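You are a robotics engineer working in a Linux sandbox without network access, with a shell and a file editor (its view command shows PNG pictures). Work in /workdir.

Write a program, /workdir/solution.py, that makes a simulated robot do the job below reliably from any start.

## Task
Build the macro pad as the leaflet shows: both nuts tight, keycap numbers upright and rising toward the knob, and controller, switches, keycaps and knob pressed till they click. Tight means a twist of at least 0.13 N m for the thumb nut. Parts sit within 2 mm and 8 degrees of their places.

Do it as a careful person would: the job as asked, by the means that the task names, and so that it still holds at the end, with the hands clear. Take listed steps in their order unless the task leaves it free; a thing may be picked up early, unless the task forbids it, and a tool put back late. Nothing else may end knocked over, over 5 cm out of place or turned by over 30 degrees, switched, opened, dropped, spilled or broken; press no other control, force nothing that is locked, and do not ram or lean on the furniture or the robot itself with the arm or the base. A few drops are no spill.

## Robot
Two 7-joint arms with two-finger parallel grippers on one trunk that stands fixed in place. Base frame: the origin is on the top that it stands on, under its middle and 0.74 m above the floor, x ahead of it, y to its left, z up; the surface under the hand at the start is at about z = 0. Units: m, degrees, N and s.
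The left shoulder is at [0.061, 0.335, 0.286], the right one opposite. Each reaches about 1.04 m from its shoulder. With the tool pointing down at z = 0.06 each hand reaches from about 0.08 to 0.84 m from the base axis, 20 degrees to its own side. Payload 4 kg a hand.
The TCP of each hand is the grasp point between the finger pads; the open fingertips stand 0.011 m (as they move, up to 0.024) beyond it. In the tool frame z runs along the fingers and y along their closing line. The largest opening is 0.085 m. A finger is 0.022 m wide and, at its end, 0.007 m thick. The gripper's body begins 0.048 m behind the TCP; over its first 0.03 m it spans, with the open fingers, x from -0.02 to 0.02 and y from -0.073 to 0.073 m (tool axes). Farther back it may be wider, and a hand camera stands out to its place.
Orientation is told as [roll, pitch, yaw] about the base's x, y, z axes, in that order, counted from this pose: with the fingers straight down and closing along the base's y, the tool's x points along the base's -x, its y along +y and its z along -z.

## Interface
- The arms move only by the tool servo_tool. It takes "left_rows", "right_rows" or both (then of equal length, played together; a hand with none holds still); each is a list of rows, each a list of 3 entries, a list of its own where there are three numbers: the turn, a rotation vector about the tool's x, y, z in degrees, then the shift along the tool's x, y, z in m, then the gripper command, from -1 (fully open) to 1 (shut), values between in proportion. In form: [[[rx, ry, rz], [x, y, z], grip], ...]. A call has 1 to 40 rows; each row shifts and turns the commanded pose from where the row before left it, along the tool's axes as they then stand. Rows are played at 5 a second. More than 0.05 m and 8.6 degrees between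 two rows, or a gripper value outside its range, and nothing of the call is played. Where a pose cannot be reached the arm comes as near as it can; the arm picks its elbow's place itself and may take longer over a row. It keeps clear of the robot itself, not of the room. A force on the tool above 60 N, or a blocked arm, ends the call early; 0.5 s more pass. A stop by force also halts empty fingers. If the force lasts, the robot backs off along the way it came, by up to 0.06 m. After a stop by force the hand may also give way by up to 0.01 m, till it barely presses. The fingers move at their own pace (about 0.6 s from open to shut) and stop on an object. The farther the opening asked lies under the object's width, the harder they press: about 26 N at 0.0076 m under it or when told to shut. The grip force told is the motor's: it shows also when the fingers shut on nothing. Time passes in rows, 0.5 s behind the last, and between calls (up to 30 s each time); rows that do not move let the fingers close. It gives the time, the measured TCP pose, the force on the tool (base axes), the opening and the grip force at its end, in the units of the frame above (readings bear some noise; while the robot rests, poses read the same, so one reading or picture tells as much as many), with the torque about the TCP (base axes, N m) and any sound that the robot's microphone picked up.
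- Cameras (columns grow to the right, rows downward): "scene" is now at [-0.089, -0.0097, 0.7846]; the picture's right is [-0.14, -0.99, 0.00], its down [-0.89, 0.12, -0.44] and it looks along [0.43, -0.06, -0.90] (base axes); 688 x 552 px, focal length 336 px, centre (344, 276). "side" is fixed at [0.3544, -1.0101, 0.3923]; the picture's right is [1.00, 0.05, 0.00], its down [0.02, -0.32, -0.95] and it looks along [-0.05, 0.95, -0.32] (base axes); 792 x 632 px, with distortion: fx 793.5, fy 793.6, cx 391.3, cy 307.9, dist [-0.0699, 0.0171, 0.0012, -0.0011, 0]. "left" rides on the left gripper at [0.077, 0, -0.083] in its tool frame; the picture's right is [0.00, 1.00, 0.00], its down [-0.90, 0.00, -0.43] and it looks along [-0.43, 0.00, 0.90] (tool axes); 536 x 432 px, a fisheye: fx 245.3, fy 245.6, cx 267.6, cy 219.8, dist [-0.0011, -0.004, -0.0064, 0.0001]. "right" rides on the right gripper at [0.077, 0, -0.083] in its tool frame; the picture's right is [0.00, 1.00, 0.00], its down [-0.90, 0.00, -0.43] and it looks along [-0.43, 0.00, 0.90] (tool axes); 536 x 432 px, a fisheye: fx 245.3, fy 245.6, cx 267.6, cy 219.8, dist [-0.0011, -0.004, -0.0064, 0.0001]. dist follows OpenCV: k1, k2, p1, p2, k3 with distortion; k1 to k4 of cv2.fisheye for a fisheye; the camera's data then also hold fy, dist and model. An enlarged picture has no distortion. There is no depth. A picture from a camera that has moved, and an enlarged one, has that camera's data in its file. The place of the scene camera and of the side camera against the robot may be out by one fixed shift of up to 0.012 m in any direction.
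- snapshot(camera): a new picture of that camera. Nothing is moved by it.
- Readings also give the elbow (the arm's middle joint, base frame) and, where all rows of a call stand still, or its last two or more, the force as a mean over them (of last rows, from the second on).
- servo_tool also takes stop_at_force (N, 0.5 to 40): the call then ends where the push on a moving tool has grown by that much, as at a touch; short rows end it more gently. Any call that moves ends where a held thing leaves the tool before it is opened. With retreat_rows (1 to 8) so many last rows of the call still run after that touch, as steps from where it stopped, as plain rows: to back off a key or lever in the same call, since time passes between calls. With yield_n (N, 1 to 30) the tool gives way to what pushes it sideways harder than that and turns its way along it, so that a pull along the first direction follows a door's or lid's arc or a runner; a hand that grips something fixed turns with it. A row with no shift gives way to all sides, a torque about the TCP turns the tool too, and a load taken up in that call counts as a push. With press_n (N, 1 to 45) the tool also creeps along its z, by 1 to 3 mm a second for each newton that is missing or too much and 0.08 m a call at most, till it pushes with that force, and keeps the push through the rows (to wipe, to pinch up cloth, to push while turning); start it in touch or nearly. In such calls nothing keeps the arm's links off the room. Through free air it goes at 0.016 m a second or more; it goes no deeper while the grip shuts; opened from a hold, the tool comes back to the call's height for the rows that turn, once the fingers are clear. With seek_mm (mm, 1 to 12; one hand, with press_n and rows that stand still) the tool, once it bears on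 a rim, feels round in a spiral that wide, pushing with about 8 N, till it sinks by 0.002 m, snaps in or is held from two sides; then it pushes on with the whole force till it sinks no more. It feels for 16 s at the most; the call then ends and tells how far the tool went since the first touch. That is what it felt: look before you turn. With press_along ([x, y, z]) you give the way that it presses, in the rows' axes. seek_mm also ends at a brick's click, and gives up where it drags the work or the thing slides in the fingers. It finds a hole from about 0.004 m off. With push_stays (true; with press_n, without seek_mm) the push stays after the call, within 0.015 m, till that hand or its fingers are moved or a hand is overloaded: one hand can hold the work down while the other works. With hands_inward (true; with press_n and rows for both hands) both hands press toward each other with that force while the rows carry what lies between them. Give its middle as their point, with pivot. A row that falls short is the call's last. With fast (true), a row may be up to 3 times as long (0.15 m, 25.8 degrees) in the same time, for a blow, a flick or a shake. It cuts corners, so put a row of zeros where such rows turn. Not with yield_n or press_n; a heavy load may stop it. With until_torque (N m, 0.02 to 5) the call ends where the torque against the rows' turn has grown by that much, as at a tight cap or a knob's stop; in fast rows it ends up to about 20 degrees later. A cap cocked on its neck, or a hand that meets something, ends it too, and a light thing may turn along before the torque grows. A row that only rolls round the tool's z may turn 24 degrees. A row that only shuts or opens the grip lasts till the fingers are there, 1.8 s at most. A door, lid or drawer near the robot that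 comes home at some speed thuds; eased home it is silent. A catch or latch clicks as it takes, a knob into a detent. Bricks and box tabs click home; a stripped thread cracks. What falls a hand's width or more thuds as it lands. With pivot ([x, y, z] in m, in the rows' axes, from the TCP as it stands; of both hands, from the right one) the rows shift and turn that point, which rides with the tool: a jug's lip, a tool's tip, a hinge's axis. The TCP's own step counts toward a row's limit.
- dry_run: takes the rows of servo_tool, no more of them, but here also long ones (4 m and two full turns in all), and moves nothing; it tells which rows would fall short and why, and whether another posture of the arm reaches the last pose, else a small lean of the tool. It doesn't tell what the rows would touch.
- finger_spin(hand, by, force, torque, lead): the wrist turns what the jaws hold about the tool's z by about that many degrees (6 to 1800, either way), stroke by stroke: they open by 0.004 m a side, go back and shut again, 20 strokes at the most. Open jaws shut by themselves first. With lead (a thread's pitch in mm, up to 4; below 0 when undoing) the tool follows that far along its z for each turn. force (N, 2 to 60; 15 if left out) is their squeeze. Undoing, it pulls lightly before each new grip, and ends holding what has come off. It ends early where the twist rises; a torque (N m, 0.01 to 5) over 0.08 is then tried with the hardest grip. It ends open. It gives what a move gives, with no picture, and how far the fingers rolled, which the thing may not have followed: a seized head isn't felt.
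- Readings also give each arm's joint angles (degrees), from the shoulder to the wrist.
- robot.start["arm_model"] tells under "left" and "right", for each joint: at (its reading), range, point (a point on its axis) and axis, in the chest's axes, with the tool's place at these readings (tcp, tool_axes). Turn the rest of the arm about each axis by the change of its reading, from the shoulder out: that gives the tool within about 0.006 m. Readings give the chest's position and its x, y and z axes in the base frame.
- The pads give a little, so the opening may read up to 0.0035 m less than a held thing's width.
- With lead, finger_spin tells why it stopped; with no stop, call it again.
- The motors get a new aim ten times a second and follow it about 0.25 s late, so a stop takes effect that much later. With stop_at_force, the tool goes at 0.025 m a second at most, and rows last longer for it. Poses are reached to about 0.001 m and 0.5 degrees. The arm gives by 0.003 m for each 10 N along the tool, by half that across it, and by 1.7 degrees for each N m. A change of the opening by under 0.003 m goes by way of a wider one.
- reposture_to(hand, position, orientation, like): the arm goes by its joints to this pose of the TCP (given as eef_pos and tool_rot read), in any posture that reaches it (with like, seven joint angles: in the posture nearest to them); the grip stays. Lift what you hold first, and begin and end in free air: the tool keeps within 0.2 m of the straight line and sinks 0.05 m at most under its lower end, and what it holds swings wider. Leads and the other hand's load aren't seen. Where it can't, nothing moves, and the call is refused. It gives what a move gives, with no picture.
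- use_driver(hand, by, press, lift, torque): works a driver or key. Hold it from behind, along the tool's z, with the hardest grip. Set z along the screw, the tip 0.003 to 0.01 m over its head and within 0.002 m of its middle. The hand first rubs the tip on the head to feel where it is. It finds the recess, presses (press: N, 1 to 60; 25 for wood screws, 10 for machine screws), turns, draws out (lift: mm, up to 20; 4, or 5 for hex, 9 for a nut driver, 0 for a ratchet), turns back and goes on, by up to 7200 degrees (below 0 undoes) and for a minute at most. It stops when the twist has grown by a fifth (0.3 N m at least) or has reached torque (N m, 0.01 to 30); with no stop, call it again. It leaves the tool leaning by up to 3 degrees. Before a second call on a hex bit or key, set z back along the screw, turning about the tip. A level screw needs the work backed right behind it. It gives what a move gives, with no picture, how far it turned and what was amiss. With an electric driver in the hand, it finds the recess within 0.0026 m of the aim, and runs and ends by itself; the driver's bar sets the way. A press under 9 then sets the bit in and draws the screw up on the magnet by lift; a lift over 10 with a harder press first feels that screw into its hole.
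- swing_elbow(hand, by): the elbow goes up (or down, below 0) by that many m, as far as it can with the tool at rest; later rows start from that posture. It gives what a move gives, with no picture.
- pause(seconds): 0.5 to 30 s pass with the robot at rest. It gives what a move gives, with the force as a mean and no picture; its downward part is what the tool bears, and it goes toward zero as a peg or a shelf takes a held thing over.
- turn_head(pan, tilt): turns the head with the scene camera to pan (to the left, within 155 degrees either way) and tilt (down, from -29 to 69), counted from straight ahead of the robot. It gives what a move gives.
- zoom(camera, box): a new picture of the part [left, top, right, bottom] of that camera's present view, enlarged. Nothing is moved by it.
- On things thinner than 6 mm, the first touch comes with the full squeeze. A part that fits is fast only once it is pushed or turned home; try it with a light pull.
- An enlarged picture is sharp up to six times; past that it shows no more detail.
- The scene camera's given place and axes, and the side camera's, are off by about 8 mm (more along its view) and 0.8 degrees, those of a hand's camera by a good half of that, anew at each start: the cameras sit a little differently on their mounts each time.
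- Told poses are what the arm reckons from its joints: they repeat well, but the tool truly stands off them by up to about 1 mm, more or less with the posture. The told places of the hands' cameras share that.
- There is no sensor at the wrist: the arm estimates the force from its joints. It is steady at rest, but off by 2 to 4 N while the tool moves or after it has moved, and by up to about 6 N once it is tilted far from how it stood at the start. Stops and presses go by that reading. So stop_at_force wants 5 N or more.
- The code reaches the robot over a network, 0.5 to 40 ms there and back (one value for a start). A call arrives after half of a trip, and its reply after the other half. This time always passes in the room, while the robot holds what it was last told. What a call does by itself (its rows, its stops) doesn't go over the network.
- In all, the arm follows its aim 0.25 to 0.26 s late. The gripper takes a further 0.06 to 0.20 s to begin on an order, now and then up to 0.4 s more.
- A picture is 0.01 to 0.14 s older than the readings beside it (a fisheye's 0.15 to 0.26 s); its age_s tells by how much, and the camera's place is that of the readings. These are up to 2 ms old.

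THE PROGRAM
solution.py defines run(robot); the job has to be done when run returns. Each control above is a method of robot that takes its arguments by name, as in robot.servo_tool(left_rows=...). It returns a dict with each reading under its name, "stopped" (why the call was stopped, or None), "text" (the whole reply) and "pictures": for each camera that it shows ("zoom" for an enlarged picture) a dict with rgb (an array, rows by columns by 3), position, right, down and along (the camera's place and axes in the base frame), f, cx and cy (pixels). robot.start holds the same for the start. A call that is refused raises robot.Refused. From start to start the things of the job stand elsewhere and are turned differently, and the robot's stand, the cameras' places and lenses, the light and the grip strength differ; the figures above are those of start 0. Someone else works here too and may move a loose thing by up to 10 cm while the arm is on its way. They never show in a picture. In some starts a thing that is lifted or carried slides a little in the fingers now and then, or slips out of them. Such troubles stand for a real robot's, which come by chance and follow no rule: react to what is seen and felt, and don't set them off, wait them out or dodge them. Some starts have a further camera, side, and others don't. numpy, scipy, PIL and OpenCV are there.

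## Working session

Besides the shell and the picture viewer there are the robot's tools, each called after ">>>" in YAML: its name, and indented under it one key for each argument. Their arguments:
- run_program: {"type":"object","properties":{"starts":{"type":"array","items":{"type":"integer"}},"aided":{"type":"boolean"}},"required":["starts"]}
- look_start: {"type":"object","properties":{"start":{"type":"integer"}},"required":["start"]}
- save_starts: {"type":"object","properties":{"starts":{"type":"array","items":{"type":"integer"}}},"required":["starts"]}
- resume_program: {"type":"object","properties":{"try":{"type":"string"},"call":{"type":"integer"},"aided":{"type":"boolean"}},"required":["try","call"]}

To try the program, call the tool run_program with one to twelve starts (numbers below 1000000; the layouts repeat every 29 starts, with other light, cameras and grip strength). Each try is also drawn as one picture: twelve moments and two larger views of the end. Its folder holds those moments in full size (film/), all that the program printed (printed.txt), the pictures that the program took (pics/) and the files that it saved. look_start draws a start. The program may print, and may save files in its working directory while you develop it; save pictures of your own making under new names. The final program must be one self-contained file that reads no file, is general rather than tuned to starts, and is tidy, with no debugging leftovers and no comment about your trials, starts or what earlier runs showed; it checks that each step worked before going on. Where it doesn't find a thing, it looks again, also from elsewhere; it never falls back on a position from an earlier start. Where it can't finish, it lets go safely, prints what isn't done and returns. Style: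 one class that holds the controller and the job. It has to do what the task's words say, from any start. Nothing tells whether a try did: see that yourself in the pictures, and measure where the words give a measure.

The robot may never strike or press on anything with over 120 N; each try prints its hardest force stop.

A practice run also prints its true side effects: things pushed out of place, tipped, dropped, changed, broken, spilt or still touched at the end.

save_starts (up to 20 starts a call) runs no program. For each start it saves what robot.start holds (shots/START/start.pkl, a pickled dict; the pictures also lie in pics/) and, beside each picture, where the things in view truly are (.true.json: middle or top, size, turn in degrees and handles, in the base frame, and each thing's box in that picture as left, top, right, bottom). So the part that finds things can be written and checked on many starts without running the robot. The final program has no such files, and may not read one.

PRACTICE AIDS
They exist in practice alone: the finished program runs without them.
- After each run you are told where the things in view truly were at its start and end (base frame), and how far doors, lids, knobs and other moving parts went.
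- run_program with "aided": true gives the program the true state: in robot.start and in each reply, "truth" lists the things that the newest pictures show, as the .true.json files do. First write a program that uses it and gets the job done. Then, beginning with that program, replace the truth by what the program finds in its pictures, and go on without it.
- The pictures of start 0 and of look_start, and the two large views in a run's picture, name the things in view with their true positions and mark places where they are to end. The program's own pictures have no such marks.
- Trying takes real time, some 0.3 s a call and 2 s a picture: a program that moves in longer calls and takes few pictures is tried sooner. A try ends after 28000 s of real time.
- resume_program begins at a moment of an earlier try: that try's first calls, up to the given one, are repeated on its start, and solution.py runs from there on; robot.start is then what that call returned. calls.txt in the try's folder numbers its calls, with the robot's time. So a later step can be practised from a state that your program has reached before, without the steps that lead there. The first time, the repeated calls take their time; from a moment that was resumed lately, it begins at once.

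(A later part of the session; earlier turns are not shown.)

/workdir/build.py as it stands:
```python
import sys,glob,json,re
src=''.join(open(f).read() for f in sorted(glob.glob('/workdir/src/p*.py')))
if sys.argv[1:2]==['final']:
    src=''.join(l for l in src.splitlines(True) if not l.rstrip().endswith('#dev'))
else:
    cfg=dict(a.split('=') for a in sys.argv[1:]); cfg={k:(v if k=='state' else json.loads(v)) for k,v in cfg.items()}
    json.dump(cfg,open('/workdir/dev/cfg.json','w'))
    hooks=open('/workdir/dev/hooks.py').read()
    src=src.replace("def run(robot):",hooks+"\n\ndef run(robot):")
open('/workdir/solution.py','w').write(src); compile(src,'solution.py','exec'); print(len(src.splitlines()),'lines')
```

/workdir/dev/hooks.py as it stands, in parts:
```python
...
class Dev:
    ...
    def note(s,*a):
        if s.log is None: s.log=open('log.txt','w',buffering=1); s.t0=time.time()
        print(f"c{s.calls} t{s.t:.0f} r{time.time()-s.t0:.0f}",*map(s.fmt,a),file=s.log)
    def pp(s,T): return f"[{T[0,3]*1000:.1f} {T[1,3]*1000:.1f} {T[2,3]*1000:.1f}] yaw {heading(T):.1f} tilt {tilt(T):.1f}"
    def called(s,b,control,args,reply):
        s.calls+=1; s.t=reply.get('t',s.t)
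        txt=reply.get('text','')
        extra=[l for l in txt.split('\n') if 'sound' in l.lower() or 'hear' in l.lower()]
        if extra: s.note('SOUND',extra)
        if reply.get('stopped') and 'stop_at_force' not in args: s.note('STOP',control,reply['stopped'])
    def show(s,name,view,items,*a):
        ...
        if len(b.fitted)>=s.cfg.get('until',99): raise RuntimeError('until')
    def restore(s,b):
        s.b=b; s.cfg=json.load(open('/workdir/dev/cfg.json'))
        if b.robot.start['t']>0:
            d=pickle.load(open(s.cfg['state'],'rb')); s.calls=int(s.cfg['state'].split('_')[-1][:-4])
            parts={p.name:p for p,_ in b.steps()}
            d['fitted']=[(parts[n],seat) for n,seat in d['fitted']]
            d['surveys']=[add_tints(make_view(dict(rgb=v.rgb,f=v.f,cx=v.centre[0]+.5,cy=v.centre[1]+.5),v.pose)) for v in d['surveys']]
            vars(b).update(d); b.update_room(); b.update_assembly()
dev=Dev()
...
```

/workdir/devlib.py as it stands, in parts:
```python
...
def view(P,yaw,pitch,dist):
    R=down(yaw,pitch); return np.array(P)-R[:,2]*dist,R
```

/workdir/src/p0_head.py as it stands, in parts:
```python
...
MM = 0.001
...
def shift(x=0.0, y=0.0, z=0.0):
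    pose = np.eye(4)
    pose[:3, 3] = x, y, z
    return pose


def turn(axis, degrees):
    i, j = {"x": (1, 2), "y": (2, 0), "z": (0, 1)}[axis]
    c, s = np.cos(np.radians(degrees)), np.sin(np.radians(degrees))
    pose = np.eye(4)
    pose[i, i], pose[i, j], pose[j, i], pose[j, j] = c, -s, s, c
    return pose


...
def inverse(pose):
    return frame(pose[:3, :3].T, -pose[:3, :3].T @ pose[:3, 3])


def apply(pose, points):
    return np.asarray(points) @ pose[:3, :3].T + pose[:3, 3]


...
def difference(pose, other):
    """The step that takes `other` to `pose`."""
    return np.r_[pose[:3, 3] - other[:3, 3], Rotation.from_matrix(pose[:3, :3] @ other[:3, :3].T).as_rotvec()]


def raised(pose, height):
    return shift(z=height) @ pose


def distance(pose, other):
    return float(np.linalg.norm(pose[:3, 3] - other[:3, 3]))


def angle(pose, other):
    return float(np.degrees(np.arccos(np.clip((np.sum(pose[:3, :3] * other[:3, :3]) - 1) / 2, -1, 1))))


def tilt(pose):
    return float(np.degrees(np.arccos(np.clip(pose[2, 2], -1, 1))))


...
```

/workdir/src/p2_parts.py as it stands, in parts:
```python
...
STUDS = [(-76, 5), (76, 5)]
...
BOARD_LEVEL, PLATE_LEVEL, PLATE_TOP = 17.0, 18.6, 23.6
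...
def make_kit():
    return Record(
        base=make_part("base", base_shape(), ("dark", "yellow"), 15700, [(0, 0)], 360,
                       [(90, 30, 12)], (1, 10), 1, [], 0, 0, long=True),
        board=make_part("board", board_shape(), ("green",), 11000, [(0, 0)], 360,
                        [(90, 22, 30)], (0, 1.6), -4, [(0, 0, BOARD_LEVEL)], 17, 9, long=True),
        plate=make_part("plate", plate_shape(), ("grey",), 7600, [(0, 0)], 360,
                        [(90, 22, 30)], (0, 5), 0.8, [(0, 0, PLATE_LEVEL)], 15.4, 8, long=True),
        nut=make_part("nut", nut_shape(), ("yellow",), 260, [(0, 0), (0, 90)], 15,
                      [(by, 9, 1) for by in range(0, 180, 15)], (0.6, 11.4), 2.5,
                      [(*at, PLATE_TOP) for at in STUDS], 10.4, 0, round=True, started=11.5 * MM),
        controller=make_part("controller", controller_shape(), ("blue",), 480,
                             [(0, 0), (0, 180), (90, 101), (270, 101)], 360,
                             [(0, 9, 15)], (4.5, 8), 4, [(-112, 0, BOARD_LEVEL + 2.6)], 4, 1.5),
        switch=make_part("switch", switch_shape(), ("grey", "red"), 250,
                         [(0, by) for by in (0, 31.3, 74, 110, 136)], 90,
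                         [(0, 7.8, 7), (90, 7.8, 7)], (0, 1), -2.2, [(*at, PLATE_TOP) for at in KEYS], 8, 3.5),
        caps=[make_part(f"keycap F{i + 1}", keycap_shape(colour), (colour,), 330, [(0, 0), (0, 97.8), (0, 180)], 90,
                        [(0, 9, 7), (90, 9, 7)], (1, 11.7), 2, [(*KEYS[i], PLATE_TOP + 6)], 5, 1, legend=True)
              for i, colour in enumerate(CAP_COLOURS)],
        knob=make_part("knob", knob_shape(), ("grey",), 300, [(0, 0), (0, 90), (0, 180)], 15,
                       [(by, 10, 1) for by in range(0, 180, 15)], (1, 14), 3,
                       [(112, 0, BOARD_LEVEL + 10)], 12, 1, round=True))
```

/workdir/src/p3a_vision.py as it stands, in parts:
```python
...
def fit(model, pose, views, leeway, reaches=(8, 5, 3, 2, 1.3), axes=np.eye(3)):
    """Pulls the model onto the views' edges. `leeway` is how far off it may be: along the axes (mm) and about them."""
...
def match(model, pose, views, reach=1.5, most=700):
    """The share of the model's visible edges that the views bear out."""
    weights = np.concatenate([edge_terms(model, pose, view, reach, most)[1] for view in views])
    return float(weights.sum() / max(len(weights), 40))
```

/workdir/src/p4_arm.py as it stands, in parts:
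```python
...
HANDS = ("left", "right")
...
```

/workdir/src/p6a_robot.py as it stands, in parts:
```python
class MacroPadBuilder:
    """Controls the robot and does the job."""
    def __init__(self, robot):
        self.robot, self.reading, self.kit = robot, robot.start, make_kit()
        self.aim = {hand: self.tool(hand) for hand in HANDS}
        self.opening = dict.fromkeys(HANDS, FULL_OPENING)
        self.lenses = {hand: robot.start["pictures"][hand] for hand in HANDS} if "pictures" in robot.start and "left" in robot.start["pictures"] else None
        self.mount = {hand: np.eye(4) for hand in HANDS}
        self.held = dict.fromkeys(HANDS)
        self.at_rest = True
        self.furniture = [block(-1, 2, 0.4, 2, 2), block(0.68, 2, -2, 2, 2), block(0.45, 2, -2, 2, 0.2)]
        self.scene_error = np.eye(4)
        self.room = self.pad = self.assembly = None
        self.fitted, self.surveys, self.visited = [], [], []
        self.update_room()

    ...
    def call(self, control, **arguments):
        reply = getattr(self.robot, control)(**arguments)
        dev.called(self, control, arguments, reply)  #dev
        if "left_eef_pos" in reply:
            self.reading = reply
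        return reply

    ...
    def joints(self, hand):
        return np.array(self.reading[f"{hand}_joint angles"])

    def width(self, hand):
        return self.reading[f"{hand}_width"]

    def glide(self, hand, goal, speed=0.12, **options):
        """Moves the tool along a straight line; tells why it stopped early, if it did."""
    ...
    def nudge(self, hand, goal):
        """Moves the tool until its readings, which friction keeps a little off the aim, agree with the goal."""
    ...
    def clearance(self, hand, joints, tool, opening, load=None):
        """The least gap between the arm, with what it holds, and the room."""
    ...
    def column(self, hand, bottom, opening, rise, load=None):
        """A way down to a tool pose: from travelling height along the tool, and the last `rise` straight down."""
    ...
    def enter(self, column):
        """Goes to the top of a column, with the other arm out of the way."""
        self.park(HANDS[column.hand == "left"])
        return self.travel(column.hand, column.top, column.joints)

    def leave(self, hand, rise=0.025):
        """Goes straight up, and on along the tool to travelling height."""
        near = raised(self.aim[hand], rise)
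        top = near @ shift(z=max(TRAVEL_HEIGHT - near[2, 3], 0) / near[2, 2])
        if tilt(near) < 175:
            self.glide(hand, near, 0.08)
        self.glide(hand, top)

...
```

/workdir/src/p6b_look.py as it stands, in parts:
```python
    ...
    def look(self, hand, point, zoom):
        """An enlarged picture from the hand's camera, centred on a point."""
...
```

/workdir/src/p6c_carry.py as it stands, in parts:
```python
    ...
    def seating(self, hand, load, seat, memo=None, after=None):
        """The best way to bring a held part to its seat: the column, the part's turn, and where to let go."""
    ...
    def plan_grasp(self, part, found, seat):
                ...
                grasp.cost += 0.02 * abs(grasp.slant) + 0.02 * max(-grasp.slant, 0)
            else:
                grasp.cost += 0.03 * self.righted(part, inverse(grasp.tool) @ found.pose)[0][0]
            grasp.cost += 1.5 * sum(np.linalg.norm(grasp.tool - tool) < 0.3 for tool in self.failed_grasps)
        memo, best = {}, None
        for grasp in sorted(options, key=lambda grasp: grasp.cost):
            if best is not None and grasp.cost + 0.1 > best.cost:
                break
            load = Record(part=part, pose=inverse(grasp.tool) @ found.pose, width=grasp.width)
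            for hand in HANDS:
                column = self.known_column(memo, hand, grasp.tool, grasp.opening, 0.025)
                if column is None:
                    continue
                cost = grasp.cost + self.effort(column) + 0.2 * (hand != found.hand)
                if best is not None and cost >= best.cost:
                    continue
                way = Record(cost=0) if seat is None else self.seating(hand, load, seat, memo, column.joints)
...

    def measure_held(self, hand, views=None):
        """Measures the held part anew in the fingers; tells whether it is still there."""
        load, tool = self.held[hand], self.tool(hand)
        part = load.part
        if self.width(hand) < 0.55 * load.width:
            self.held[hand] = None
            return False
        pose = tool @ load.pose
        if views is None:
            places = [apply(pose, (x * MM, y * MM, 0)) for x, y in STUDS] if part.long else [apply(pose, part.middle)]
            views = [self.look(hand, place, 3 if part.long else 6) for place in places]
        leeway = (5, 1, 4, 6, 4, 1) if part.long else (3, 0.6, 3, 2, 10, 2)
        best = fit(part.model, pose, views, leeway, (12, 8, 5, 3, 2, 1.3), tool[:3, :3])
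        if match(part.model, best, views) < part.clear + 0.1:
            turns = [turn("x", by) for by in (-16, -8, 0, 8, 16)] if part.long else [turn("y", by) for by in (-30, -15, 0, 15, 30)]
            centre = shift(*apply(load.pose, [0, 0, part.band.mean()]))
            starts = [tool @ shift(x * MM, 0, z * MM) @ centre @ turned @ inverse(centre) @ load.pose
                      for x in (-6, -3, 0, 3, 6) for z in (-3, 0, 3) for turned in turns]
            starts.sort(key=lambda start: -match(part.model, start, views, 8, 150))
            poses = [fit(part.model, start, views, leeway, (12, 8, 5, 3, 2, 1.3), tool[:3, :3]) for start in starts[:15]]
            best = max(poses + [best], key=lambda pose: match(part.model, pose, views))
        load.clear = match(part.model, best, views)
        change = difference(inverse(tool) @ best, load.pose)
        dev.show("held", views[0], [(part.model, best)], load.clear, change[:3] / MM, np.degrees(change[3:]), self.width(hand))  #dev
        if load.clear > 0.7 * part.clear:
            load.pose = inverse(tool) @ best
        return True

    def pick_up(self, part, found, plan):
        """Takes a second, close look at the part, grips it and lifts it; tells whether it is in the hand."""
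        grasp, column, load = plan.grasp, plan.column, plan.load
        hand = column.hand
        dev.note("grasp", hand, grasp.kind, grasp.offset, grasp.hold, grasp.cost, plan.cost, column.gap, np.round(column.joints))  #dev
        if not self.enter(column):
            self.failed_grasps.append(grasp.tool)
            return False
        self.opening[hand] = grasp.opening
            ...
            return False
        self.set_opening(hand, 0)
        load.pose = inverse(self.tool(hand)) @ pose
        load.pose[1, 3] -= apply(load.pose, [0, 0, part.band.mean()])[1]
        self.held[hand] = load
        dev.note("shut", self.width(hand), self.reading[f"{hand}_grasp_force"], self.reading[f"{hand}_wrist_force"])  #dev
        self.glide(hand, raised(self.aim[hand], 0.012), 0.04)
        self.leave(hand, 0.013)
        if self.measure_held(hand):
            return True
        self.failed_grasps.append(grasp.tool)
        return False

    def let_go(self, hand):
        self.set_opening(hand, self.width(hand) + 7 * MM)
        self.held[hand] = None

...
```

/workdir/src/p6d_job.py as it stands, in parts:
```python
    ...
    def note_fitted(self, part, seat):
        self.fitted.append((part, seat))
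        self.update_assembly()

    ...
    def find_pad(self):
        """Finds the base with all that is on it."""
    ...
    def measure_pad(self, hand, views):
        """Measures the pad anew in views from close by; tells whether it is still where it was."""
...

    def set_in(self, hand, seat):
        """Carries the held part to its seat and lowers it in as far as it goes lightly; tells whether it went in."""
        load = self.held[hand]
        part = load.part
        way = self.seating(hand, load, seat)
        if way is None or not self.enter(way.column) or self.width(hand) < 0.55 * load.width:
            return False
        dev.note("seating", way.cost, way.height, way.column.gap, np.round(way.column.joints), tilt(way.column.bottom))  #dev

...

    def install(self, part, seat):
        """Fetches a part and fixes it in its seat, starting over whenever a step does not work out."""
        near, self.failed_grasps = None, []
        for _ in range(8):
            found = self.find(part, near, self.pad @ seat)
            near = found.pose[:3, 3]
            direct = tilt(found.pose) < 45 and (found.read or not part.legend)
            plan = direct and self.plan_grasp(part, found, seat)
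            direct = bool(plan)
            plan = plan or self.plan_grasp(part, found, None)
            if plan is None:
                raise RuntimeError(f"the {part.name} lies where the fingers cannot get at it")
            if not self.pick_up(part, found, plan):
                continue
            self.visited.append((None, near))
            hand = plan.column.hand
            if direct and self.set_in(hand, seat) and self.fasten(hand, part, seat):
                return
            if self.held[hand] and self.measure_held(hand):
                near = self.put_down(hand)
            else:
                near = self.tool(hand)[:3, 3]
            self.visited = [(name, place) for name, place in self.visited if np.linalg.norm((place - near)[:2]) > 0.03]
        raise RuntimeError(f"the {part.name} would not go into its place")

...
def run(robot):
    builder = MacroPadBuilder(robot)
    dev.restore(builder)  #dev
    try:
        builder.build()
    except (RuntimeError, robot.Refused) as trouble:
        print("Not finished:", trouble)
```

View /tmp/a.png

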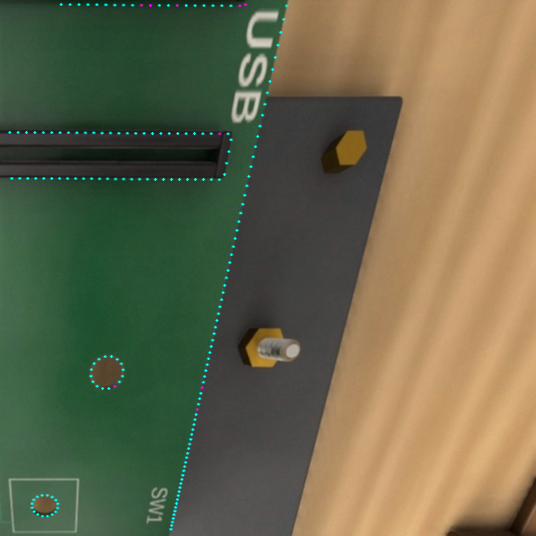

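```bash
cd /workdir && python3 - <<'EOF'
import re
def sub(f,a,b,n=1):
    s=open(f).read(); assert s.count(a)>=1,(f,a); open(f,'w').write(s.replace(a,b) if n==0 else s.replace(a,b,n))
f='src/p3a_vision.py'
s=open(f).read().rstrip('\n')+'\n'
s+='''

def coarser(view, factor):
    """The view with so many times fewer pixels to a side."""
    tone = cv2.resize(view.tone, None, fx=1 / factor, fy=1 / factor, interpolation=cv2.INTER_AREA)
    return Record(tone=tone, pose=view.pose, f=view.f / factor, covers=view.covers,
                  centre=(view.centre + 0.5) / factor - 0.5, size=np.array(tone.shape[1::-1]))


def search(model, starts, views, leeway, factor, axes=np.eye(3)):
    """Fits the model from the likeliest of many starts, first in coarser views, and gives the best pose."""
    rough = [coarser(view, factor) for view in views]
    starts = sorted(starts, key=lambda start: -match(model, start, rough, 3, 150))[:20]
    poses = [fit(model, start, rough, leeway, (5, 3, 2, 1.3), axes) for start in starts]
    poses = sorted(poses, key=lambda pose: -match(model, pose, rough))[:5]
    poses = [fit(model, pose, views, leeway, (5, 3, 2, 1.3), axes) for pose in poses]
    return max(poses, key=lambda pose: match(model, pose, views))

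'''
open(f,'w').write(s)
sub('src/p6a_robot.py','''self.lenses = {hand: robot.start["pictures"][hand] for hand in HANDS} if "pictures" in robot.start and "left" in robot.start["pictures"] else None''','''self.lenses = {hand: robot.start["pictures"][hand] for hand in HANDS}''')
sub('src/p6a_robot.py','''self.fitted, self.surveys, self.visited = [], [], []''','''self.fitted, self.surveys, self.visited, self.failed_grasps = [], [], [], []''')
sub('src/p6d_job.py','''    builder = MacroPadBuilder(robot)''','''    dev.prepare(robot)  #dev
    builder = MacroPadBuilder(robot)''')
sub('dev/hooks.py','''    def restore(s,b):''','''    def prepare(s,robot):
        if robot.start['t']>0: robot.start['pictures']=dict(left=None,right=None)
    def restore(s,b):''')
sub('dev/hooks.py','''        extra=[l for l in txt.split('\\n') if 'sound' in l.lower() or 'hear' in l.lower()]
        if extra: s.note('SOUND',extra)''','''        if control not in('zoom','snapshot'):
            extra=[l for l in txt.split('\\n') if l.strip() and not l.startswith(('t:','left_','right_','chest','head pan','stopped'))]
            if extra: s.note('TEXT',control,extra)''')
f='src/p6c_carry.py'
s=open(f).read()
a=s.index('    def measure_held'); b=s.index('    def pick_up')
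s=s[:a]+'''    def holds(self, hand):
        """Whether the fingers, by their opening, still hold their part."""
        if self.held[hand] and self.width(hand) < 0.55 * self.held[hand].width:
            self.held[hand] = None
        return self.held[hand] is not None

    def look_at_held(self, hand):
        load = self.held[hand]
        pose, part = self.tool(hand) @ load.pose, load.part
        if part.long:
            return [self.look(hand, apply(pose, (x * MM, y * MM, 0)), 3) for x, y in STUDS]
        return [self.look(hand, apply(pose, part.middle), 6)]

    def measure_held(self, hand, views=None):
        """Measures the held part anew, for it may have slid or swung between the pads; tells whether it could."""
        if not self.holds(hand):
            return False
        load, views = self.held[hand], views or self.look_at_held(hand)
        part, tool = load.part, self.tool(hand)
        leeway = (5, 1, 4, 4, 6, 1) if part.long else (3, 0.6, 3, 2, 10, 2)
        best = fit(part.model, tool @ load.pose, views, leeway, (12, 8, 5, 3, 2, 1.3), tool[:3, :3])
        if match(part.model, best, views) < max(part.clear, 0.85 * load.clear):
            pivot = shift(*apply(load.pose, [0, 0, part.band.mean()]))
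            slides, swings = (range(-24, 25, 4), range(-33, 34, 3)) if part.long else (range(-8, 9, 2), range(-48, 49, 12))
            starts = [tool @ shift(x * MM, 0, z * MM) @ pivot @ turn("y", by) @ inverse(pivot) @ load.pose
                      for x, by, z in itertools.product(slides, swings, (-3, 0, 3, 6))]
            other = search(part.model, starts, views, leeway, 4, tool[:3, :3])
            best = max(best, other, key=lambda pose: match(part.model, pose, views))
        clear = match(part.model, best, views)
        change = difference(inverse(tool) @ best, load.pose)  #dev
        dev.show("held", views[0], [(part.model, best)], clear, change[:3] / MM, np.degrees(change[3:]), self.width(hand))  #dev
        if clear > 0.8 * part.clear:
            load.pose, load.clear = inverse(tool) @ best, clear
        return clear > 0.8 * part.clear

'''+s[b:]
s=s.replace("load = Record(part=part, pose=inverse(grasp.tool) @ found.pose, width=grasp.width)","load = Record(part=part, pose=inverse(grasp.tool) @ found.pose, width=grasp.width, clear=found.edges)")
s=s.replace('''        if self.measure_held(hand):
            return True
        self.failed_grasps.append(grasp.tool)
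        return False''','''        self.measure_held(hand)
        if not self.holds(hand):
            self.failed_grasps.append(grasp.tool)
        return self.holds(hand)''')
open(f,'w').write(s)

f='src/p6d_job.py'
s=open(f).read()
a=s.index('    def set_in'); b=s.index('    def install')
s=s[:a]+'''    def misfit(self, part, pose, seat):
        """How a pose differs from the seat: sideways and in height (m), and in tilt and heading (degrees)."""
        own = inverse(self.pad @ seat) @ pose
        step = 360 if part.legend else part.likeness
        return Record(side=np.linalg.norm(own[:2, 3]), height=own[2, 3], tilt=tilt(own),
                      heading=0 if part.round else abs((heading(own) + step / 2) % step - step / 2))

    def set_in(self, hand, seat):
        """Carries the held part to its seat and lowers it in as far as it goes lightly; tells whether it went in."""
        load = self.held[hand]
        part, arrived = load.part, False

        def tool_at(height):
            if part.round:
                way.target = seat @ turn("z", heading(inverse(self.pad) @ way.column.bottom @ load.pose))
            return self.pad @ raised(way.target, height) @ inverse(load.pose)

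        for _ in range(6):
            way = self.seating(hand, load, seat)
            if way is None:
                break
            dev.note("seating", way.cost, way.height, way.column.gap, np.round(way.column.joints), tilt(way.column.bottom))  #dev
            if not arrived or angle(way.column.top, self.aim[hand]) > 25:
                if arrived:
                    self.leave(hand)
                arrived = self.enter(way.column)
                if not (arrived and self.measure_held(hand)):
                    break
                if angle(tool_at(0), way.column.bottom) > 3:
                    continue
            planned = tool_at(0)
            views = self.look_at_seat(hand, seat, tool_at(part.entry + (0.014 if part.long else 0.009)))
            if not self.measure_held(hand, views):
                break
            if not self.measure_pad(hand, views):
                self.leave(hand)
                self.find_pad()
                arrived = False
                continue
            if distance(planned, tool_at(0)) > 0.008 or angle(planned, tool_at(0)) > 4:
                continue
            if part.long:
                self.glide(hand, tool_at(part.entry + 0.014))
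                self.glide(hand, tool_at(part.entry + 0.006), 0.05)
                if not self.measure_held(hand):
                    break
            self.nudge(hand, tool_at(part.entry + 2.5 * MM))
            stopped = self.glide(hand, tool_at(way.height - 1 * MM), 0.01, stop_at_force=7)
            dev.note("set in", stopped, (inverse(self.pad @ way.target) @ self.tool(hand) @ load.pose)[:3, 3] / MM, self.reading[f"{hand}_wrist_force"])  #dev
            seen = self.measure_held(hand)
            off = self.misfit(part, self.tool(hand) @ load.pose, seat)
            dev.note("off", seen, off.side / MM, off.height / MM, off.tilt, off.heading)  #dev
            if seen and off.height < part.started and off.side < 1.8 * MM and off.tilt < (3 if part.long else 8):
                return True
            self.glide(hand, raised(self.aim[hand], max(part.entry - off.height, 0) + 0.005), 0.04)
            if not self.holds(hand):
                break
        self.leave(hand)
        return False

    def look_at_seat(self, hand, seat, above):
        """Pictures of the held part and its seat together; a long part is held aside to show the studs."""
        load = self.held[hand]
        if not load.part.long:
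            self.glide(hand, above, 0.08)
            return [self.look(hand, apply(self.pad @ seat, (0, 0, load.part.entry + 0.005)), 4.5)]
        aside = max((above @ shift(y=side * 0.05) for side in (-1, 1)),
                    key=lambda tool: self.clearance(hand, self.joints(hand), tool, load.width, load))
        self.glide(hand, raised(aside, 0.025))
        self.glide(hand, aside, 0.08)
        between = (aside[:3, 3] - above[:3, 3]) / 2
        return [self.look(hand, apply(self.pad, (x * MM, y * MM, 0.035)) + between, 2.8) for x, y in STUDS]

'''+s[b:]
s=s.replace('''            if self.held[hand] and self.measure_held(hand):
                near''','''            if self.holds(hand):
                near''')
open(f,'w').write(s)
sub('src/p2_parts.py','[(0, 0, BOARD_LEVEL)], 17, 9, long=True)','[(0, 0, BOARD_LEVEL)], 17, 4, long=True, started=6 * MM)')
sub('src/p2_parts.py','[(0, 0, PLATE_LEVEL)], 15.4, 8, long=True)','[(0, 0, PLATE_LEVEL)], 15.4, 4, long=True, started=6 * MM)')
EOF
cat > dev/exp.py <<'EOF'
def _check(b,hand,part,seat):
    pts=[apply(b.pad,(x*MM,y*MM,0.02)) for x,y in STUDS] if part.long else [apply(b.pad@seat,part.middle)]
    views=[b.look(hand,p,4 if part.long else 5) for p in pts]
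    b.measure_pad(hand,views)
    T=fit(part.model,b.pad@seat,views,(1,1,3,1,1,1)); dev.show('check',views[-1],[(part.model,T)],match(part.model,T,views),dev.pp(inverse(b.pad@seat)@T))
def _fasten(b,hand,part,seat):
    if part.long:
        b.let_go(hand); b.leave(hand); b.note_fitted(part,seat); _check(b,hand,part,seat)
        return True
    if part is b.kit.nut:
        for i in range(2):
            r=b.call('finger_spin',hand=hand,by=720,force=15,torque=0.16,lead=0.8); b.aim[hand]=b.tool(hand); b.opening[hand]=b.width(hand); b.at_rest=False
            dev.note('spin',r['text'])
            b.held[hand]=None
            v=b.look(hand,apply(b.pad@seat,part.middle),5)
            T=fit(part.model,b.pad@raised(seat,0.008),[v],(1,1,5,1,1,1),(24,14,8,5,3,2,1.3)); dev.show('nut',v,[(part.model,T)],match(part.model,T,[v]),dev.pp(inverse(b.pad@seat)@T))
    raise RuntimeError('stop here')
dev.fasten=_fasten
EOF
python3 build.py peek=1 until=3 state=/workdir/runs/007_start2/state_20.pkl
```

```text
1473 lines
```

>>> run_program:
  starts: [2,4]

```text
start 2: the program ran to its end; ended at 225 s after 188 calls; force stops 0; side effects: none; picture: runs/008_start2/film.png
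truly, at the start (base frame, m): macro pad base middle [0.269, -0.031, 0.017], turned -89.0 degrees; circuit board middle [0.39, 0.079, 0.023], turned -90.0 degrees; switch plate middle [0.353, -0.165, 0.014], turned -90.0 degrees; thumb nut middle [0.38, -0.402, 0.006], turned 149.0 degrees; thumb nut middle [0.094, -0.075, 0.006], turned -163.0 degrees; blue controller middle [0.203, 0.372, 0.006], turned -133.0 degrees; key switch middle [0.131, -0.124, 0.008], turned -101.0 degrees; key switch middle [0.2, 0.103, 0.008], turned 51.0 degrees; key switch middle [0.352, 0.229, 0.008], turned 49.0 degrees; key switch middle [0.162, 0.139, 0.008], turned 2.0 degrees; key switch middle [0.169, -0.035, 0.008], turned 113.0 degrees; key switch middle [0.199, 0.051, 0.008], turned 45.0 degrees; red keycap middle [0.326, -0.303, 0.006], turned -67.0 degrees; orange keycap middle [0.385, -0.305, 0.006], turned 6.0 degrees; yellow keycap middle [0.193, -0.358, 0.006], turned -113.0 degrees; green keycap middle [0.463, -0.342, 0.006], turned -71.0 degrees
truly, at the end (base frame, m): macro pad base middle [0.269, -0.031, 0.017], turned -89.0 degrees; circuit board middle [0.269, -0.031, 0.029], turned -89.0 degrees; switch plate middle [0.27, -0.031, 0.022], turned -89.0 degrees; thumb nut middle [0.38, -0.402, 0.006], turned 149.0 degrees; thumb nut middle [0.094, -0.075, 0.006], turned -163.0 degrees; blue controller middle [0.203, 0.372, 0.006], turned -133.0 degrees; key switch middle [0.131, -0.124, 0.008], turned -101.0 degrees; key switch middle [0.2, 0.103, 0.008], turned 51.0 degrees; key switch middle [0.352, 0.229, 0.008], turned 49.0 degrees; key switch middle [0.162, 0.139, 0.008], turned 2.0 degrees; key switch middle [0.169, -0.035, 0.008], turned 113.0 degrees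; key switch middle [0.199, 0.051, 0.008], turned 45.0 degrees; red keycap middle [0.326, -0.303, 0.006], turned -67.0 degrees; orange keycap middle [0.385, -0.305, 0.006], turned 6.0 degrees; yellow keycap middle [0.193, -0.358, 0.006], turned -113.0 degrees; green keycap middle [0.463, -0.342, 0.006], turned -71.0 degrees
Not finished: the nut would not go into its place

start 4: the program ran to its end; ended at 356 s after 249 calls; force stops 0; side effects: pad base is still touched; picture: runs/008_start4/film.png
truly, at the start (base frame, m): macro pad base middle [0.311, 0.078, 0.017], turned -84.0 degrees; circuit board middle [0.423, 0.23, 0.023], turned -95.0 degrees; switch plate middle [0.403, -0.015, 0.014], turned -90.0 degrees; thumb nut middle [0.431, -0.327, 0.006], turned -47.0 degrees; thumb nut middle [0.357, -0.214, 0.006], turned -105.0 degrees; blue controller middle [0.13, 0.469, 0.006], turned -57.0 degrees; key switch middle [0.293, 0.514, 0.008], turned 117.0 degrees; key switch middle [0.325, 0.476, 0.008], turned 28.0 degrees; key switch middle [0.325, 0.246, 0.008], turned 78.0 degrees; key switch middle [0.182, 0.062, 0.008], turned -13.0 degrees; key switch middle [0.157, 0.235, 0.008], turned -52.0 degrees; key switch middle [0.223, 0.35, 0.008], turned -40.0 degrees; red keycap middle [0.196, -0.064, 0.006], turned -104.0 degrees; orange keycap middle [0.411, -0.168, 0.006], turned 138.0 degrees; yellow keycap middle [0.222, -0.156, 0.006], turned -68.0 degrees; green keycap middle [0.24, 0.191, 0.006], turned -109.0 degrees
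truly, at the end (base frame, m): macro pad base middle [0.311, 0.078, 0.017], turned -84.0 degrees; circuit board middle [0.311, 0.079, 0.029], turned -84.0 degrees; switch plate middle [0.311, 0.078, 0.022], turned -84.0 degrees; thumb nut middle [0.431, -0.327, 0.006], turned -47.0 degrees; thumb nut middle [0.374, 0.129, 0.006], turned 116.0 degrees; blue controller middle [0.13, 0.469, 0.006], turned -57.0 degrees; key switch middle [0.293, 0.514, 0.008], turned 117.0 degrees; key switch middle [0.325, 0.476, 0.008], turned 28.0 degrees; key switch middle [0.325, 0.246, 0.008], turned 78.0 degrees; key switch middle [0.182, 0.062, 0.008], turned -13.0 degrees; key switch middle [0.157, 0.235, 0.008], turned -52.0 degrees; key switch middle [0.223, 0.35, 0.008], turned -40.0 degrees; red keycap middle [0.196, -0.064, 0.006], turned -104.0 degrees; orange keycap middle [0.411, -0.168, 0.006], turned 138.0 degrees; yellow keycap middle [0.222, -0.156, 0.006], turned -68.0 degrees; green keycap middle [0.24, 0.191, 0.006], turned -109.0 degrees
Not finished: stop here
```

```bash
cd /workdir && sed -i 's/stopped in row \([0-9]*\) ([a-z]* hand): the force on the tool changed by as much as was asked; the commanded pose now lies on the row.s line, as far along as the tool got/STOP\1/' runs/008_start*/log.txt; cut -c1-200 runs/008_start2/log.txt | head -90
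```

```text
c2 t4 r0 TEXT servo_tool (left joints allow a turn about the tool's z of: [80.0, -270.0])
c4 t6 r3 004_pads_left 0.858 [3.52 3.12 -2.94]
c6 t13 r8 TEXT servo_tool (right joints allow a turn about the tool's z of: [270.0, -80.0])
c8 t14 r11 008_pads_right 0.849 [-0.72 3.64 1.96]
c20 t23 r23 020_base 0.850 0.661 0.759 [269.7 -30.5 0.6] yaw -89.2 tilt 0.1
c20 t23 r26 scene error [7.10 -3.28]
c20 t23 r26 ===== 0 board
c23 t30 r32 023_board 0.786 0.644 0.645 [390.1 79.2 10.8] yaw -90.4 tilt 0.6
c23 t30 r32 grasp right (90 89.633 0) 0.002 0.746 0.078 0.634 0.023 [83 57 63 86 -52 70 78]
c26 t36 r35 TEXT servo_tool (right joints allow a turn about the tool's z of: [260.0, -180.0])
c28 t37 r37 028_close 0.866 [389.7 79.2 11.8] yaw -90.5 tilt 0.2
c29 t38 r38 TEXT servo_tool (right joints allow a turn about the tool's z of: [260.0, -180.0])
c30 t40 r39 TEXT servo_tool (right joints allow a turn about the tool's z of: [260.0, -180.0])
c30 t40 r39 down None [-0.38 -0.24 0.09] (1.500 -0.500 -0.500)
c31 t41 r41 TEXT servo_tool (right joints allow a turn about the tool's z of: [260.0, -180.0])
c31 t41 r41 shut 0.044 28.800 (1.200 -0.600 -0.400)
c32 t42 r42 TEXT servo_tool (right joints allow a turn about the tool's z of: [260.0, -180.0])
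c33 t43 r43 TEXT servo_tool (right joints allow a turn about the tool's z of: [260.0, -180.0])
c36 t44 r46 036_held 0.699 [0.11 -0.09 0.26] [-0.16 -0.07 -0.03] 0.044
c36 t44 r46 seating 0.119 0.000 0.022 [55 26 -0 118 0 36 35] 179.777
c41 t50 r58 041_held 0.883 [0.27 -0.32 -0.66] [1.26 15.25 -0.20] 0.044
c41 t50 r58 seating 0.412 0.001 0.011 [63 34 -0 104 10 55 20] 164.557
c42 t54 r62 TEXT servo_tool (right joints allow a turn about the tool's z of: [200.0, -220.0])
c43 t55 r64 TEXT servo_tool (right joints allow a turn about the tool's z of: [190.0, -220.0])
c46 t56 r66 046_held 0.813 [-0.15 0.20 0.18] [-0.05 0.07 -0.02] 0.044
c46 t56 r67 046_pad 0.831 [-1.09 -0.85 0.38] [268.7 -31.3 0.7] yaw -89.3 tilt 0.1
c47 t58 r68 TEXT servo_tool (right joints allow a turn about the tool's z of: [240.0, -210.0])
c48 t58 r69 TEXT servo_tool (right joints allow a turn about the tool's z of: [250.0, -210.0])
c51 t59 r72 051_held 0.838 [0.01 0.30 -0.49] [0.08 0.05 -0.08] 0.044
c52 t60 r73 TEXT servo_tool (right joints allow a turn about the tool's z of: [240.0, -210.0])
c53 t63 r76 TEXT servo_tool (right joints allow a turn about the tool's z of: [260.0, -210.0])
c53 t63 r76 set in None [0.09 0.23 1.18] (1.700 -2.000 3.200)
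c56 t64 r78 056_held 0.769 [-0.12 -0.52 -0.30] [0.27 0.16 0.02] 0.044
c56 t64 r78 off True 0.325 1.483 0.497 0.067
c57 t65 r79 TEXT servo_tool (right joints allow a turn about the tool's z of: [250.0, -210.0])
c58 t66 r80 TEXT servo_tool (right joints allow a turn about the tool's z of: [240.0, -210.0])
c59 t67 r81 TEXT servo_tool (right joints allow a turn about the tool's z of: [240.0, -210.0])
c62 t68 r83 062_pad 0.817 [-0.14 0.03 -0.03] [268.6 -31.3 0.6] yaw -89.2 tilt 0.1
c62 t68 r83 062_check 0.778 [-0.0 -0.0 0.4] yaw 0.0 tilt 0.1
c62 t68 r83 ===== 1 plate
c65 t72 r87 065_plate 0.963 0.631 0.707 [351.8 -164.0 11.6] yaw -90.1 tilt 2.4
c65 t72 r87 grasp right (90 89.908 0) 0.002 0.405 0.068 0.281 0.025 [30 23 -0 124 0 33 60]
c67 t78 r90 TEXT servo_tool (right joints allow a turn about the tool's z of: [310.0, -190.0])
c69 t78 r91 069_close 0.971 [352.4 -165.0 11.7] yaw -90.0 tilt 0.3
c70 t80 r92 TEXT servo_tool (right joints allow a turn about the tool's z of: [310.0, -180.0])
c71 t81 r92 TEXT servo_tool (right joints allow a turn about the tool's z of: [310.0, -180.0])
c71 t81 r92 down None [-0.43 -0.45 -0.11] (1.400 -0.300 0.300)
c72 t83 r94 TEXT servo_tool (right joints allow a turn about the tool's z of: [310.0, -180.0])
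c72 t83 r94 shut 0.044 28.700 (1.300 -0.300 0.500)
c73 t84 r95 TEXT servo_tool (right joints allow a turn about the tool's z of: [310.0, -180.0])
c74 t85 r96 TEXT servo_tool (right joints allow a turn about the tool's z of: [310.0, -190.0])
c77 t86 r98 077_held 0.905 [0.13 -0.15 0.11] [-0.24 -0.02 -0.02] 0.044
c77 t86 r98 seating 0.053 0.000 0.024 [55 26 -0 119 0 36 35] 179.892
c81 t89 r103 081_held 0.914 [-0.00 0.29 -0.40] [-0.11 0.04 -0.05] 0.044
c82 t90 r104 TEXT servo_tool (right joints allow a turn about the tool's z of: [260.0, -220.0])
c83 t91 r105 TEXT servo_tool (right joints allow a turn about the tool's z of: [260.0, -220.0])
c86 t92 r107 086_held 0.939 [0.05 -0.26 0.40] [0.08 0.04 0.07] 0.044
c86 t92 r108 086_pad 0.800 [0.20 0.15 -0.19] [268.7 -31.1 0.4] yaw -89.3 tilt 0.1
c87 t93 r109 TEXT servo_tool (right joints allow a turn about the tool's z of: [280.0, -210.0])
c88 t94 r110 TEXT servo_tool (right joints allow a turn about the tool's z of: [280.0, -210.0])
c91 t95 r112 091_held 0.966 [-0.24 -0.12 -0.66] [0.07 -0.11 -0.01] 0.044
c92 t96 r113 TEXT servo_tool (right joints allow a turn about the tool's z of: [280.0, -210.0])
c93 t98 r117 TEXT servo_tool (right joints allow a turn about the tool's z of: [280.0, -210.0])
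c93 t98 r117 set in None [0.13 0.32 0.54] (0.400 0.200 1.900)
c96 t99 r122 096_held 0.948 [0.28 0.07 0.48] [-0.04 0.07 0.01] 0.044
c96 t99 r122 off True 0.417 0.054 0.153 0.026
c97 t100 r123 TEXT servo_tool (right joints allow a turn about the tool's z of: [280.0, -210.0])
c98 t101 r124 TEXT servo_tool (right joints allow a turn about the tool's z of: [270.0, -210.0])
c101 t102 r126 101_pad 0.734 [-0.16 0.00 -0.02] [268.6 -31.1 0.4] yaw -89.2 tilt 0.2
c101 t102 r126 101_check 0.961 [-0.1 0.6 0.3] yaw -0.0 tilt 0.2
c101 t102 r126 ===== 2 nut
c106 t112 r134 106_nut 0.773 0.741 0.840 [96.7 -75.8 -9.0] yaw 0.7 tilt 4.5
c106 t112 r134 grasp left (150 240.642 0) 0.000 0.092 0.128 0.628 0.011 [85 30 0 111 0 40 34]
c108 t118 r138 TEXT servo_tool (left joints allow a turn about the tool's z of: [200.0, -170.0])
c110 t119 r139 110_close 0.290 [95.2 -75.3 -9.1] yaw 1.1 tilt 4.1
c111 t120 r140 TEXT servo_tool (left joints allow a turn about the tool's z of: [200.0, -220.0])
c116 t125 r145 116_nut 0.785 0.762 0.855 [95.9 -74.2 -8.0] yaw 0.6 tilt 3.0
c116 t125 r145 grasp left (0 -89.350 -1) 0.000 0.146 0.337 0.848 0.012 [85 30 0 110 0 41 4]
c119 t132 r149 TEXT servo_tool (left joints allow a turn about the tool's z of: [230.0, -160.0])
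c121 t133 r150 121_close 0.278 [94.8 -74.6 -9.6] yaw 1.1 tilt 2.5
c122 t134 r151 TEXT servo_tool (left joints allow a turn about the tool's z of: [230.0, -200.0])
c127 t140 r157 127_nut 0.793 0.771 0.841 [95.6 -74.3 -8.4] yaw 0.8 tilt 2.8
c127 t140 r157 grasp left (15 -74.143 0) 0.000 0.146 0.008 0.664 0.009 [85 29 0 111 -0 39 -11]
c130 t147 r162 TEXT servo_tool (left joints allow a turn about the tool's z of: [250.0, -170.0])
c132 t148 r163 132_close 0.262 [94.6 -74.2 -10.0] yaw 0.6 tilt 2.8
c133 t149 r164 TEXT servo_tool (left joints allow a turn about the tool's z of: [250.0, -200.0])
c138 t156 r172 138_nut 0.801 0.762 0.847 [96.1 -74.3 -8.2] yaw -3.5 tilt 3.0
c138 t156 r172 grasp left (15 -78.467 -1) 0.000 0.146 0.034 0.561 0.012 [85 30 0 110 -0 41 -6]
c141 t163 r177 TEXT servo_tool (left joints allow a turn about the tool's z of: [240.0, -160.0])
c143 t164 r179 143_close 0.272 [94.6 -74.2 -10.1] yaw -3.7 tilt 2.9
```

```bash
cd /workdir && sed -i 's/stopped in row \([0-9]*\) ([a-z]* hand): the force on the tool changed by as much as was asked; the commanded pose now lies on the row.s line, as far along as the tool got/STOP\1/' runs/008_start*/log.txt; awk '/===== 2/{p=1} p' runs/008_start4/log.txt | cut -c1-300 | head -130
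```

```text
c151 t196 r291 ===== 2 nut
c156 t203 r298 156_nut 0.822 0.489 0.731 [355.8 -214.2 -2.7] yaw -3.2 tilt 1.1
c156 t203 r298 grasp left (120 206.847 -1) 0.000 0.560 0.027 0.286 0.019 [62 53 0 62 1 65 91]
c157 t205 r300 TEXT servo_tool (left joints allow a turn about the tool's z of: [110.0, -300.0])
c158 t206 r301 TEXT servo_tool (left joints allow a turn about the tool's z of: [110.0, -300.0])
c160 t207 r303 160_close 0.666 [356.3 -214.3 -2.5] yaw -3.2 tilt 0.9
c161 t208 r304 TEXT servo_tool (left joints allow a turn about the tool's z of: [110.0, -300.0])
c162 t210 r305 TEXT servo_tool (left joints allow a turn about the tool's z of: [110.0, -300.0])
c162 t210 r305 down None [-0.15 -0.08 -0.09] (1.200 0.000 1.400)
c163 t211 r306 TEXT servo_tool (left joints allow a turn about the tool's z of: [110.0, -300.0])
c163 t211 r306 shut 0.018 36.700 (0.500 -0.600 1.000)
c164 t212 r308 TEXT servo_tool (left joints allow a turn about the tool's z of: [110.0, -300.0])
c165 t213 r309 TEXT servo_tool (left joints allow a turn about the tool's z of: [110.0, -300.0])
c167 t214 r312 167_held 0.600 [-4.83 -0.14 4.85] [-0.75 -3.75 -0.35] 0.018
c168 t215 r314 TEXT servo_tool (left joints allow a turn about the tool's z of: [100.0, -300.0])
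c171 t221 r321 TEXT servo_tool (left joints allow a turn about the tool's z of: [130.0, -320.0])
c172 t224 r324 TEXT servo_tool (left joints allow a turn about the tool's z of: [130.0, -320.0])
c173 t224 r325 TEXT servo_tool (left joints allow a turn about the tool's z of: [130.0, -320.0])
c174 t226 r326 TEXT servo_tool (left joints allow a turn about the tool's z of: [130.0, -320.0])
c179 t233 r333 179_nut 0.813 0.740 0.834 [299.3 -110.1 -9.3] yaw 1.3 tilt 3.5
c179 t233 r333 grasp right (135 46.399 0) 0.000 0.066 0.020 0.493 0.019 [69 25 34 126 -25 35 30]
c182 t243 r339 TEXT servo_tool (right joints allow a turn about the tool's z of: [250.0, -240.0])
c184 t244 r341 184_close 0.325 [297.7 -111.2 -10.1] yaw 1.2 tilt 3.3
c185 t245 r342 TEXT servo_tool (right joints allow a turn about the tool's z of: [250.0, -250.0])
c189 t248 r346 189_nut 0.751 0.670 0.791 [297.0 -112.8 -6.8] yaw 2.1 tilt 1.3
c189 t248 r347 grasp right (75 167.080 0) 0.000 0.273 0.007 0.587 0.019 [16 25 -35 126 25 35 98]
c191 t255 r351 TEXT servo_tool (right joints allow a turn about the tool's z of: [360.0, -120.0])
c193 t256 r353 193_close 0.312 [299.4 -111.9 -7.8] yaw 2.4 tilt 1.4
c194 t257 r354 TEXT servo_tool (right joints allow a turn about the tool's z of: [360.0, -130.0])
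c198 t261 r357 198_nut 0.836 0.725 0.803 [299.9 -115.3 -9.0] yaw 1.3 tilt 3.5
c198 t261 r358 grasp right (30 121.227 0) 0.000 0.093 0.024 0.216 0.019 [68 25 35 126 -25 35 106]
c200 t265 r361 TEXT servo_tool (right joints allow a turn about the tool's z of: [330.0, -170.0])
c202 t266 r362 202_close 0.685 [300.9 -116.8 -7.7] yaw 1.8 tilt 1.3
c203 t267 r363 TEXT servo_tool (right joints allow a turn about the tool's z of: [330.0, -170.0])
c204 t269 r364 TEXT servo_tool (right joints allow a turn about the tool's z of: [330.0, -170.0])
c204 t269 r364 down None [0.29 0.04 -3.10] (-0.500 0.300 3.400)
c205 t271 r366 TEXT servo_tool (right joints allow a turn about the tool's z of: [330.0, -170.0])
c205 t271 r366 shut 0.018 32.700 (-0.300 0.400 5.000)
c206 t272 r368 TEXT servo_tool (right joints allow a turn about the tool's z of: [330.0, -170.0])
c207 t273 r369 TEXT servo_tool (right joints allow a turn about the tool's z of: [340.0, -170.0])
c209 t274 r372 209_held 0.757 [0.49 -0.24 -1.89] [-0.17 0.40 -0.11] 0.018
c211 t278 r377 TEXT servo_tool (right joints allow a turn about the tool's z of: [330.0, -170.0])
c212 t280 r380 TEXT servo_tool (right joints allow a turn about the tool's z of: [330.0, -170.0])
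c213 t281 r380 TEXT servo_tool (right joints allow a turn about the tool's z of: [330.0, -170.0])
c214 t282 r381 TEXT servo_tool (right joints allow a turn about the tool's z of: [330.0, -170.0])
c218 t284 r384 218_nut 0.830 0.747 0.832 [297.7 -108.0 -8.2] yaw -0.7 tilt 2.1
c218 t284 r385 grasp right (165 74.300 -1) 0.000 0.147 0.031 0.517 0.019 [44 23 -0 125 1 33 30]
c220 t290 r389 TEXT servo_tool (right joints allow a turn about the tool's z of: [280.0, -210.0])
c222 t291 r390 222_close 0.710 [294.9 -109.9 -7.2] yaw -0.0 tilt 1.2
c223 t292 r391 TEXT servo_tool (right joints allow a turn about the tool's z of: [280.0, -220.0])
c224 t294 r392 TEXT servo_tool (right joints allow a turn about the tool's z of: [280.0, -220.0])
c224 t294 r392 down None [-0.03 -0.02 -0.59] (1.600 1.800 -0.500)
c225 t295 r393 TEXT servo_tool (right joints allow a turn about the tool's z of: [280.0, -220.0])
c225 t295 r393 shut 0.018 36.800 (1.300 2.100 -1.200)
c226 t296 r394 TEXT servo_tool (right joints allow a turn about the tool's z of: [280.0, -220.0])
c227 t297 r396 TEXT servo_tool (right joints allow a turn about the tool's z of: [280.0, -220.0])
c229 t298 r398 229_held 0.741 [-0.00 -0.62 -1.35] [-2.05 -0.55 0.21] 0.018
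c229 t298 r398 seating 0.272 0.000 0.020 [41 50 -40 80 31 63 25] 177.907
c233 t303 r407 233_held 0.733 [-0.40 0.45 -0.51] [0.37 0.20 0.03] 0.018
c234 t304 r408 TEXT servo_tool (right joints allow a turn about the tool's z of: [260.0, -170.0])
c236 t305 r411 236_held 0.755 [-0.11 0.28 0.02] [0.15 -0.00 0.25] 0.018
c236 t305 r411 236_pad 0.793 [0.62 -1.15 0.91] [310.7 77.8 0.2] yaw -83.8 tilt 1.0
c237 t306 r412 TEXT servo_tool (right joints allow a turn about the tool's z of: [260.0, -170.0])
c238 t307 r413 TEXT servo_tool (right joints allow a turn about the tool's z of: [260.0, -170.0])
c239 t308 r414 TEXT servo_tool (right joints allow a turn about the tool's z of: [260.0, -170.0])
c240 t308 r415 TEXT servo_tool (right joints allow a turn about the tool's z of: [260.0, -170.0])
c241 t310 r419 TEXT servo_tool (right joints allow a turn about the tool's z of: [260.0, -170.0])
c241 t310 r419 set in STOP7 [0.50 0.85 3.66] (1.400 0.700 1.100)
c243 t311 r421 243_held 0.708 [-0.05 -0.18 -0.65] [0.12 -0.36 -0.24] 0.018
c243 t311 r421 off True 0.891 4.318 0.290 0
c244 t334 r460 TEXT finger_spin (fingers rolled: 240.0 strokes: 2)
c244 t334 r460 STOP finger_spin the grip shut on nothing
c244 t334 r460 spin t: 333.5
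left_eef_pos: [0.4004, 0.3301, 0.6593]
left_tool_rot: [-30.0, -0.1, 89.9]
left_wrist_force: [1.0, 0.7, 0.2]
left_mean force: [1.07, 1.0, 0.17]
left_moment: [0.05, 0.04, -0.17]
left_width: 0.0247
left_grasp_force: 0.0
left_joint angles: [1.5, -5.1, 1.4, 50.1, 0.2, 104.9, 90.2]
left_elbow: [0.0231, 0.3361, 0.7049]
right_eef_pos: [0.3117, 0.1516, 0.0581]
right_tool_rot: [0.1, -1.2, -129.5]
right_wrist_force: [-1.1, 0.5, -0.2]
right_mean force: [-1.38, 0.48, -0.32]
right_moment: [-0.14, -0.19, 0.08]
right_width: 0.012
right_grasp_force: 37.1
right_joint angles: [52.3, 49.1, -17.6, 82.3, 16.5, 52.3, -24.2]
right_elbow: [0.2578, -0.083, 0.5628]
chest position: [0.0001, 0.0001, 0.2858]
chest axes: [[1.0, 0.0, 0.0], [0.0, 1.0, 0.0], [0.0, 0.0, 1.0]]
head pan, tilt: [0.0, 66.0]
fingers rolled: 240.0
strokes: 2
stopped: the grip shut on nothing
c246 t334 r464 246_nut 0.389 [1.0 0.7 9.2] yaw 0.0 tilt 0.3
c247 t355 r499 TEXT finger_spin (fingers rolled: 180.0 strokes: 2)
c247 t355 r499 STOP finger_spin the grip shut on nothing
c247 t355 r499 spin t: 355.4
left_eef_pos: [0.4004, 0.3302, 0.6593]
left_tool_rot: [-30.0, -0.1, 89.9]
left_wrist_force: [1.2, 1.9, -0.3]
left_mean force: [0.69, 2.29, -0.41]
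left_moment: [-0.13, 0.03, -0.04]
left_width: 0.0247
left_grasp_force: 0.0
left_joint angles: [1.5, -5.1, 1.4, 50.1, 0.2, 104.9, 90.2]
left_elbow: [0.0231, 0.3361, 0.7049]
right_eef_pos: [0.307, 0.1531, 0.0542]
right_tool_rot: [-0.4, -1.0, -129.4]
right_wrist_force: [-1.0, -0.5, -1.7]
right_mean force: [-0.63, 0.84, -1.85]
right_moment: [0.23, 0.29, 0.09]
right_width: 0.0044
right_grasp_force: 34.5
right_joint angles: [53.5, 48.9, -16.0, 83.1, 14.7, 51.0, -23.1]
right_elbow: [0.2531, -0.0792, 0.564]
chest position: [0.0001, 0.0001, 0.2858]
chest axes: [[1.0, 0.0, 0.0], [0.0, 1.0, 0.0], [0.0, 0.0, 1.0]]
head pan, tilt: [0.0, 66.0]
fingers rolled: 180.0
strokes: 2
stopped: the grip shut on nothing
c249 t356 r502 249_nut 0.171 [-0.3 -0.3 7.2] yaw -0.0 tilt 0.1
```

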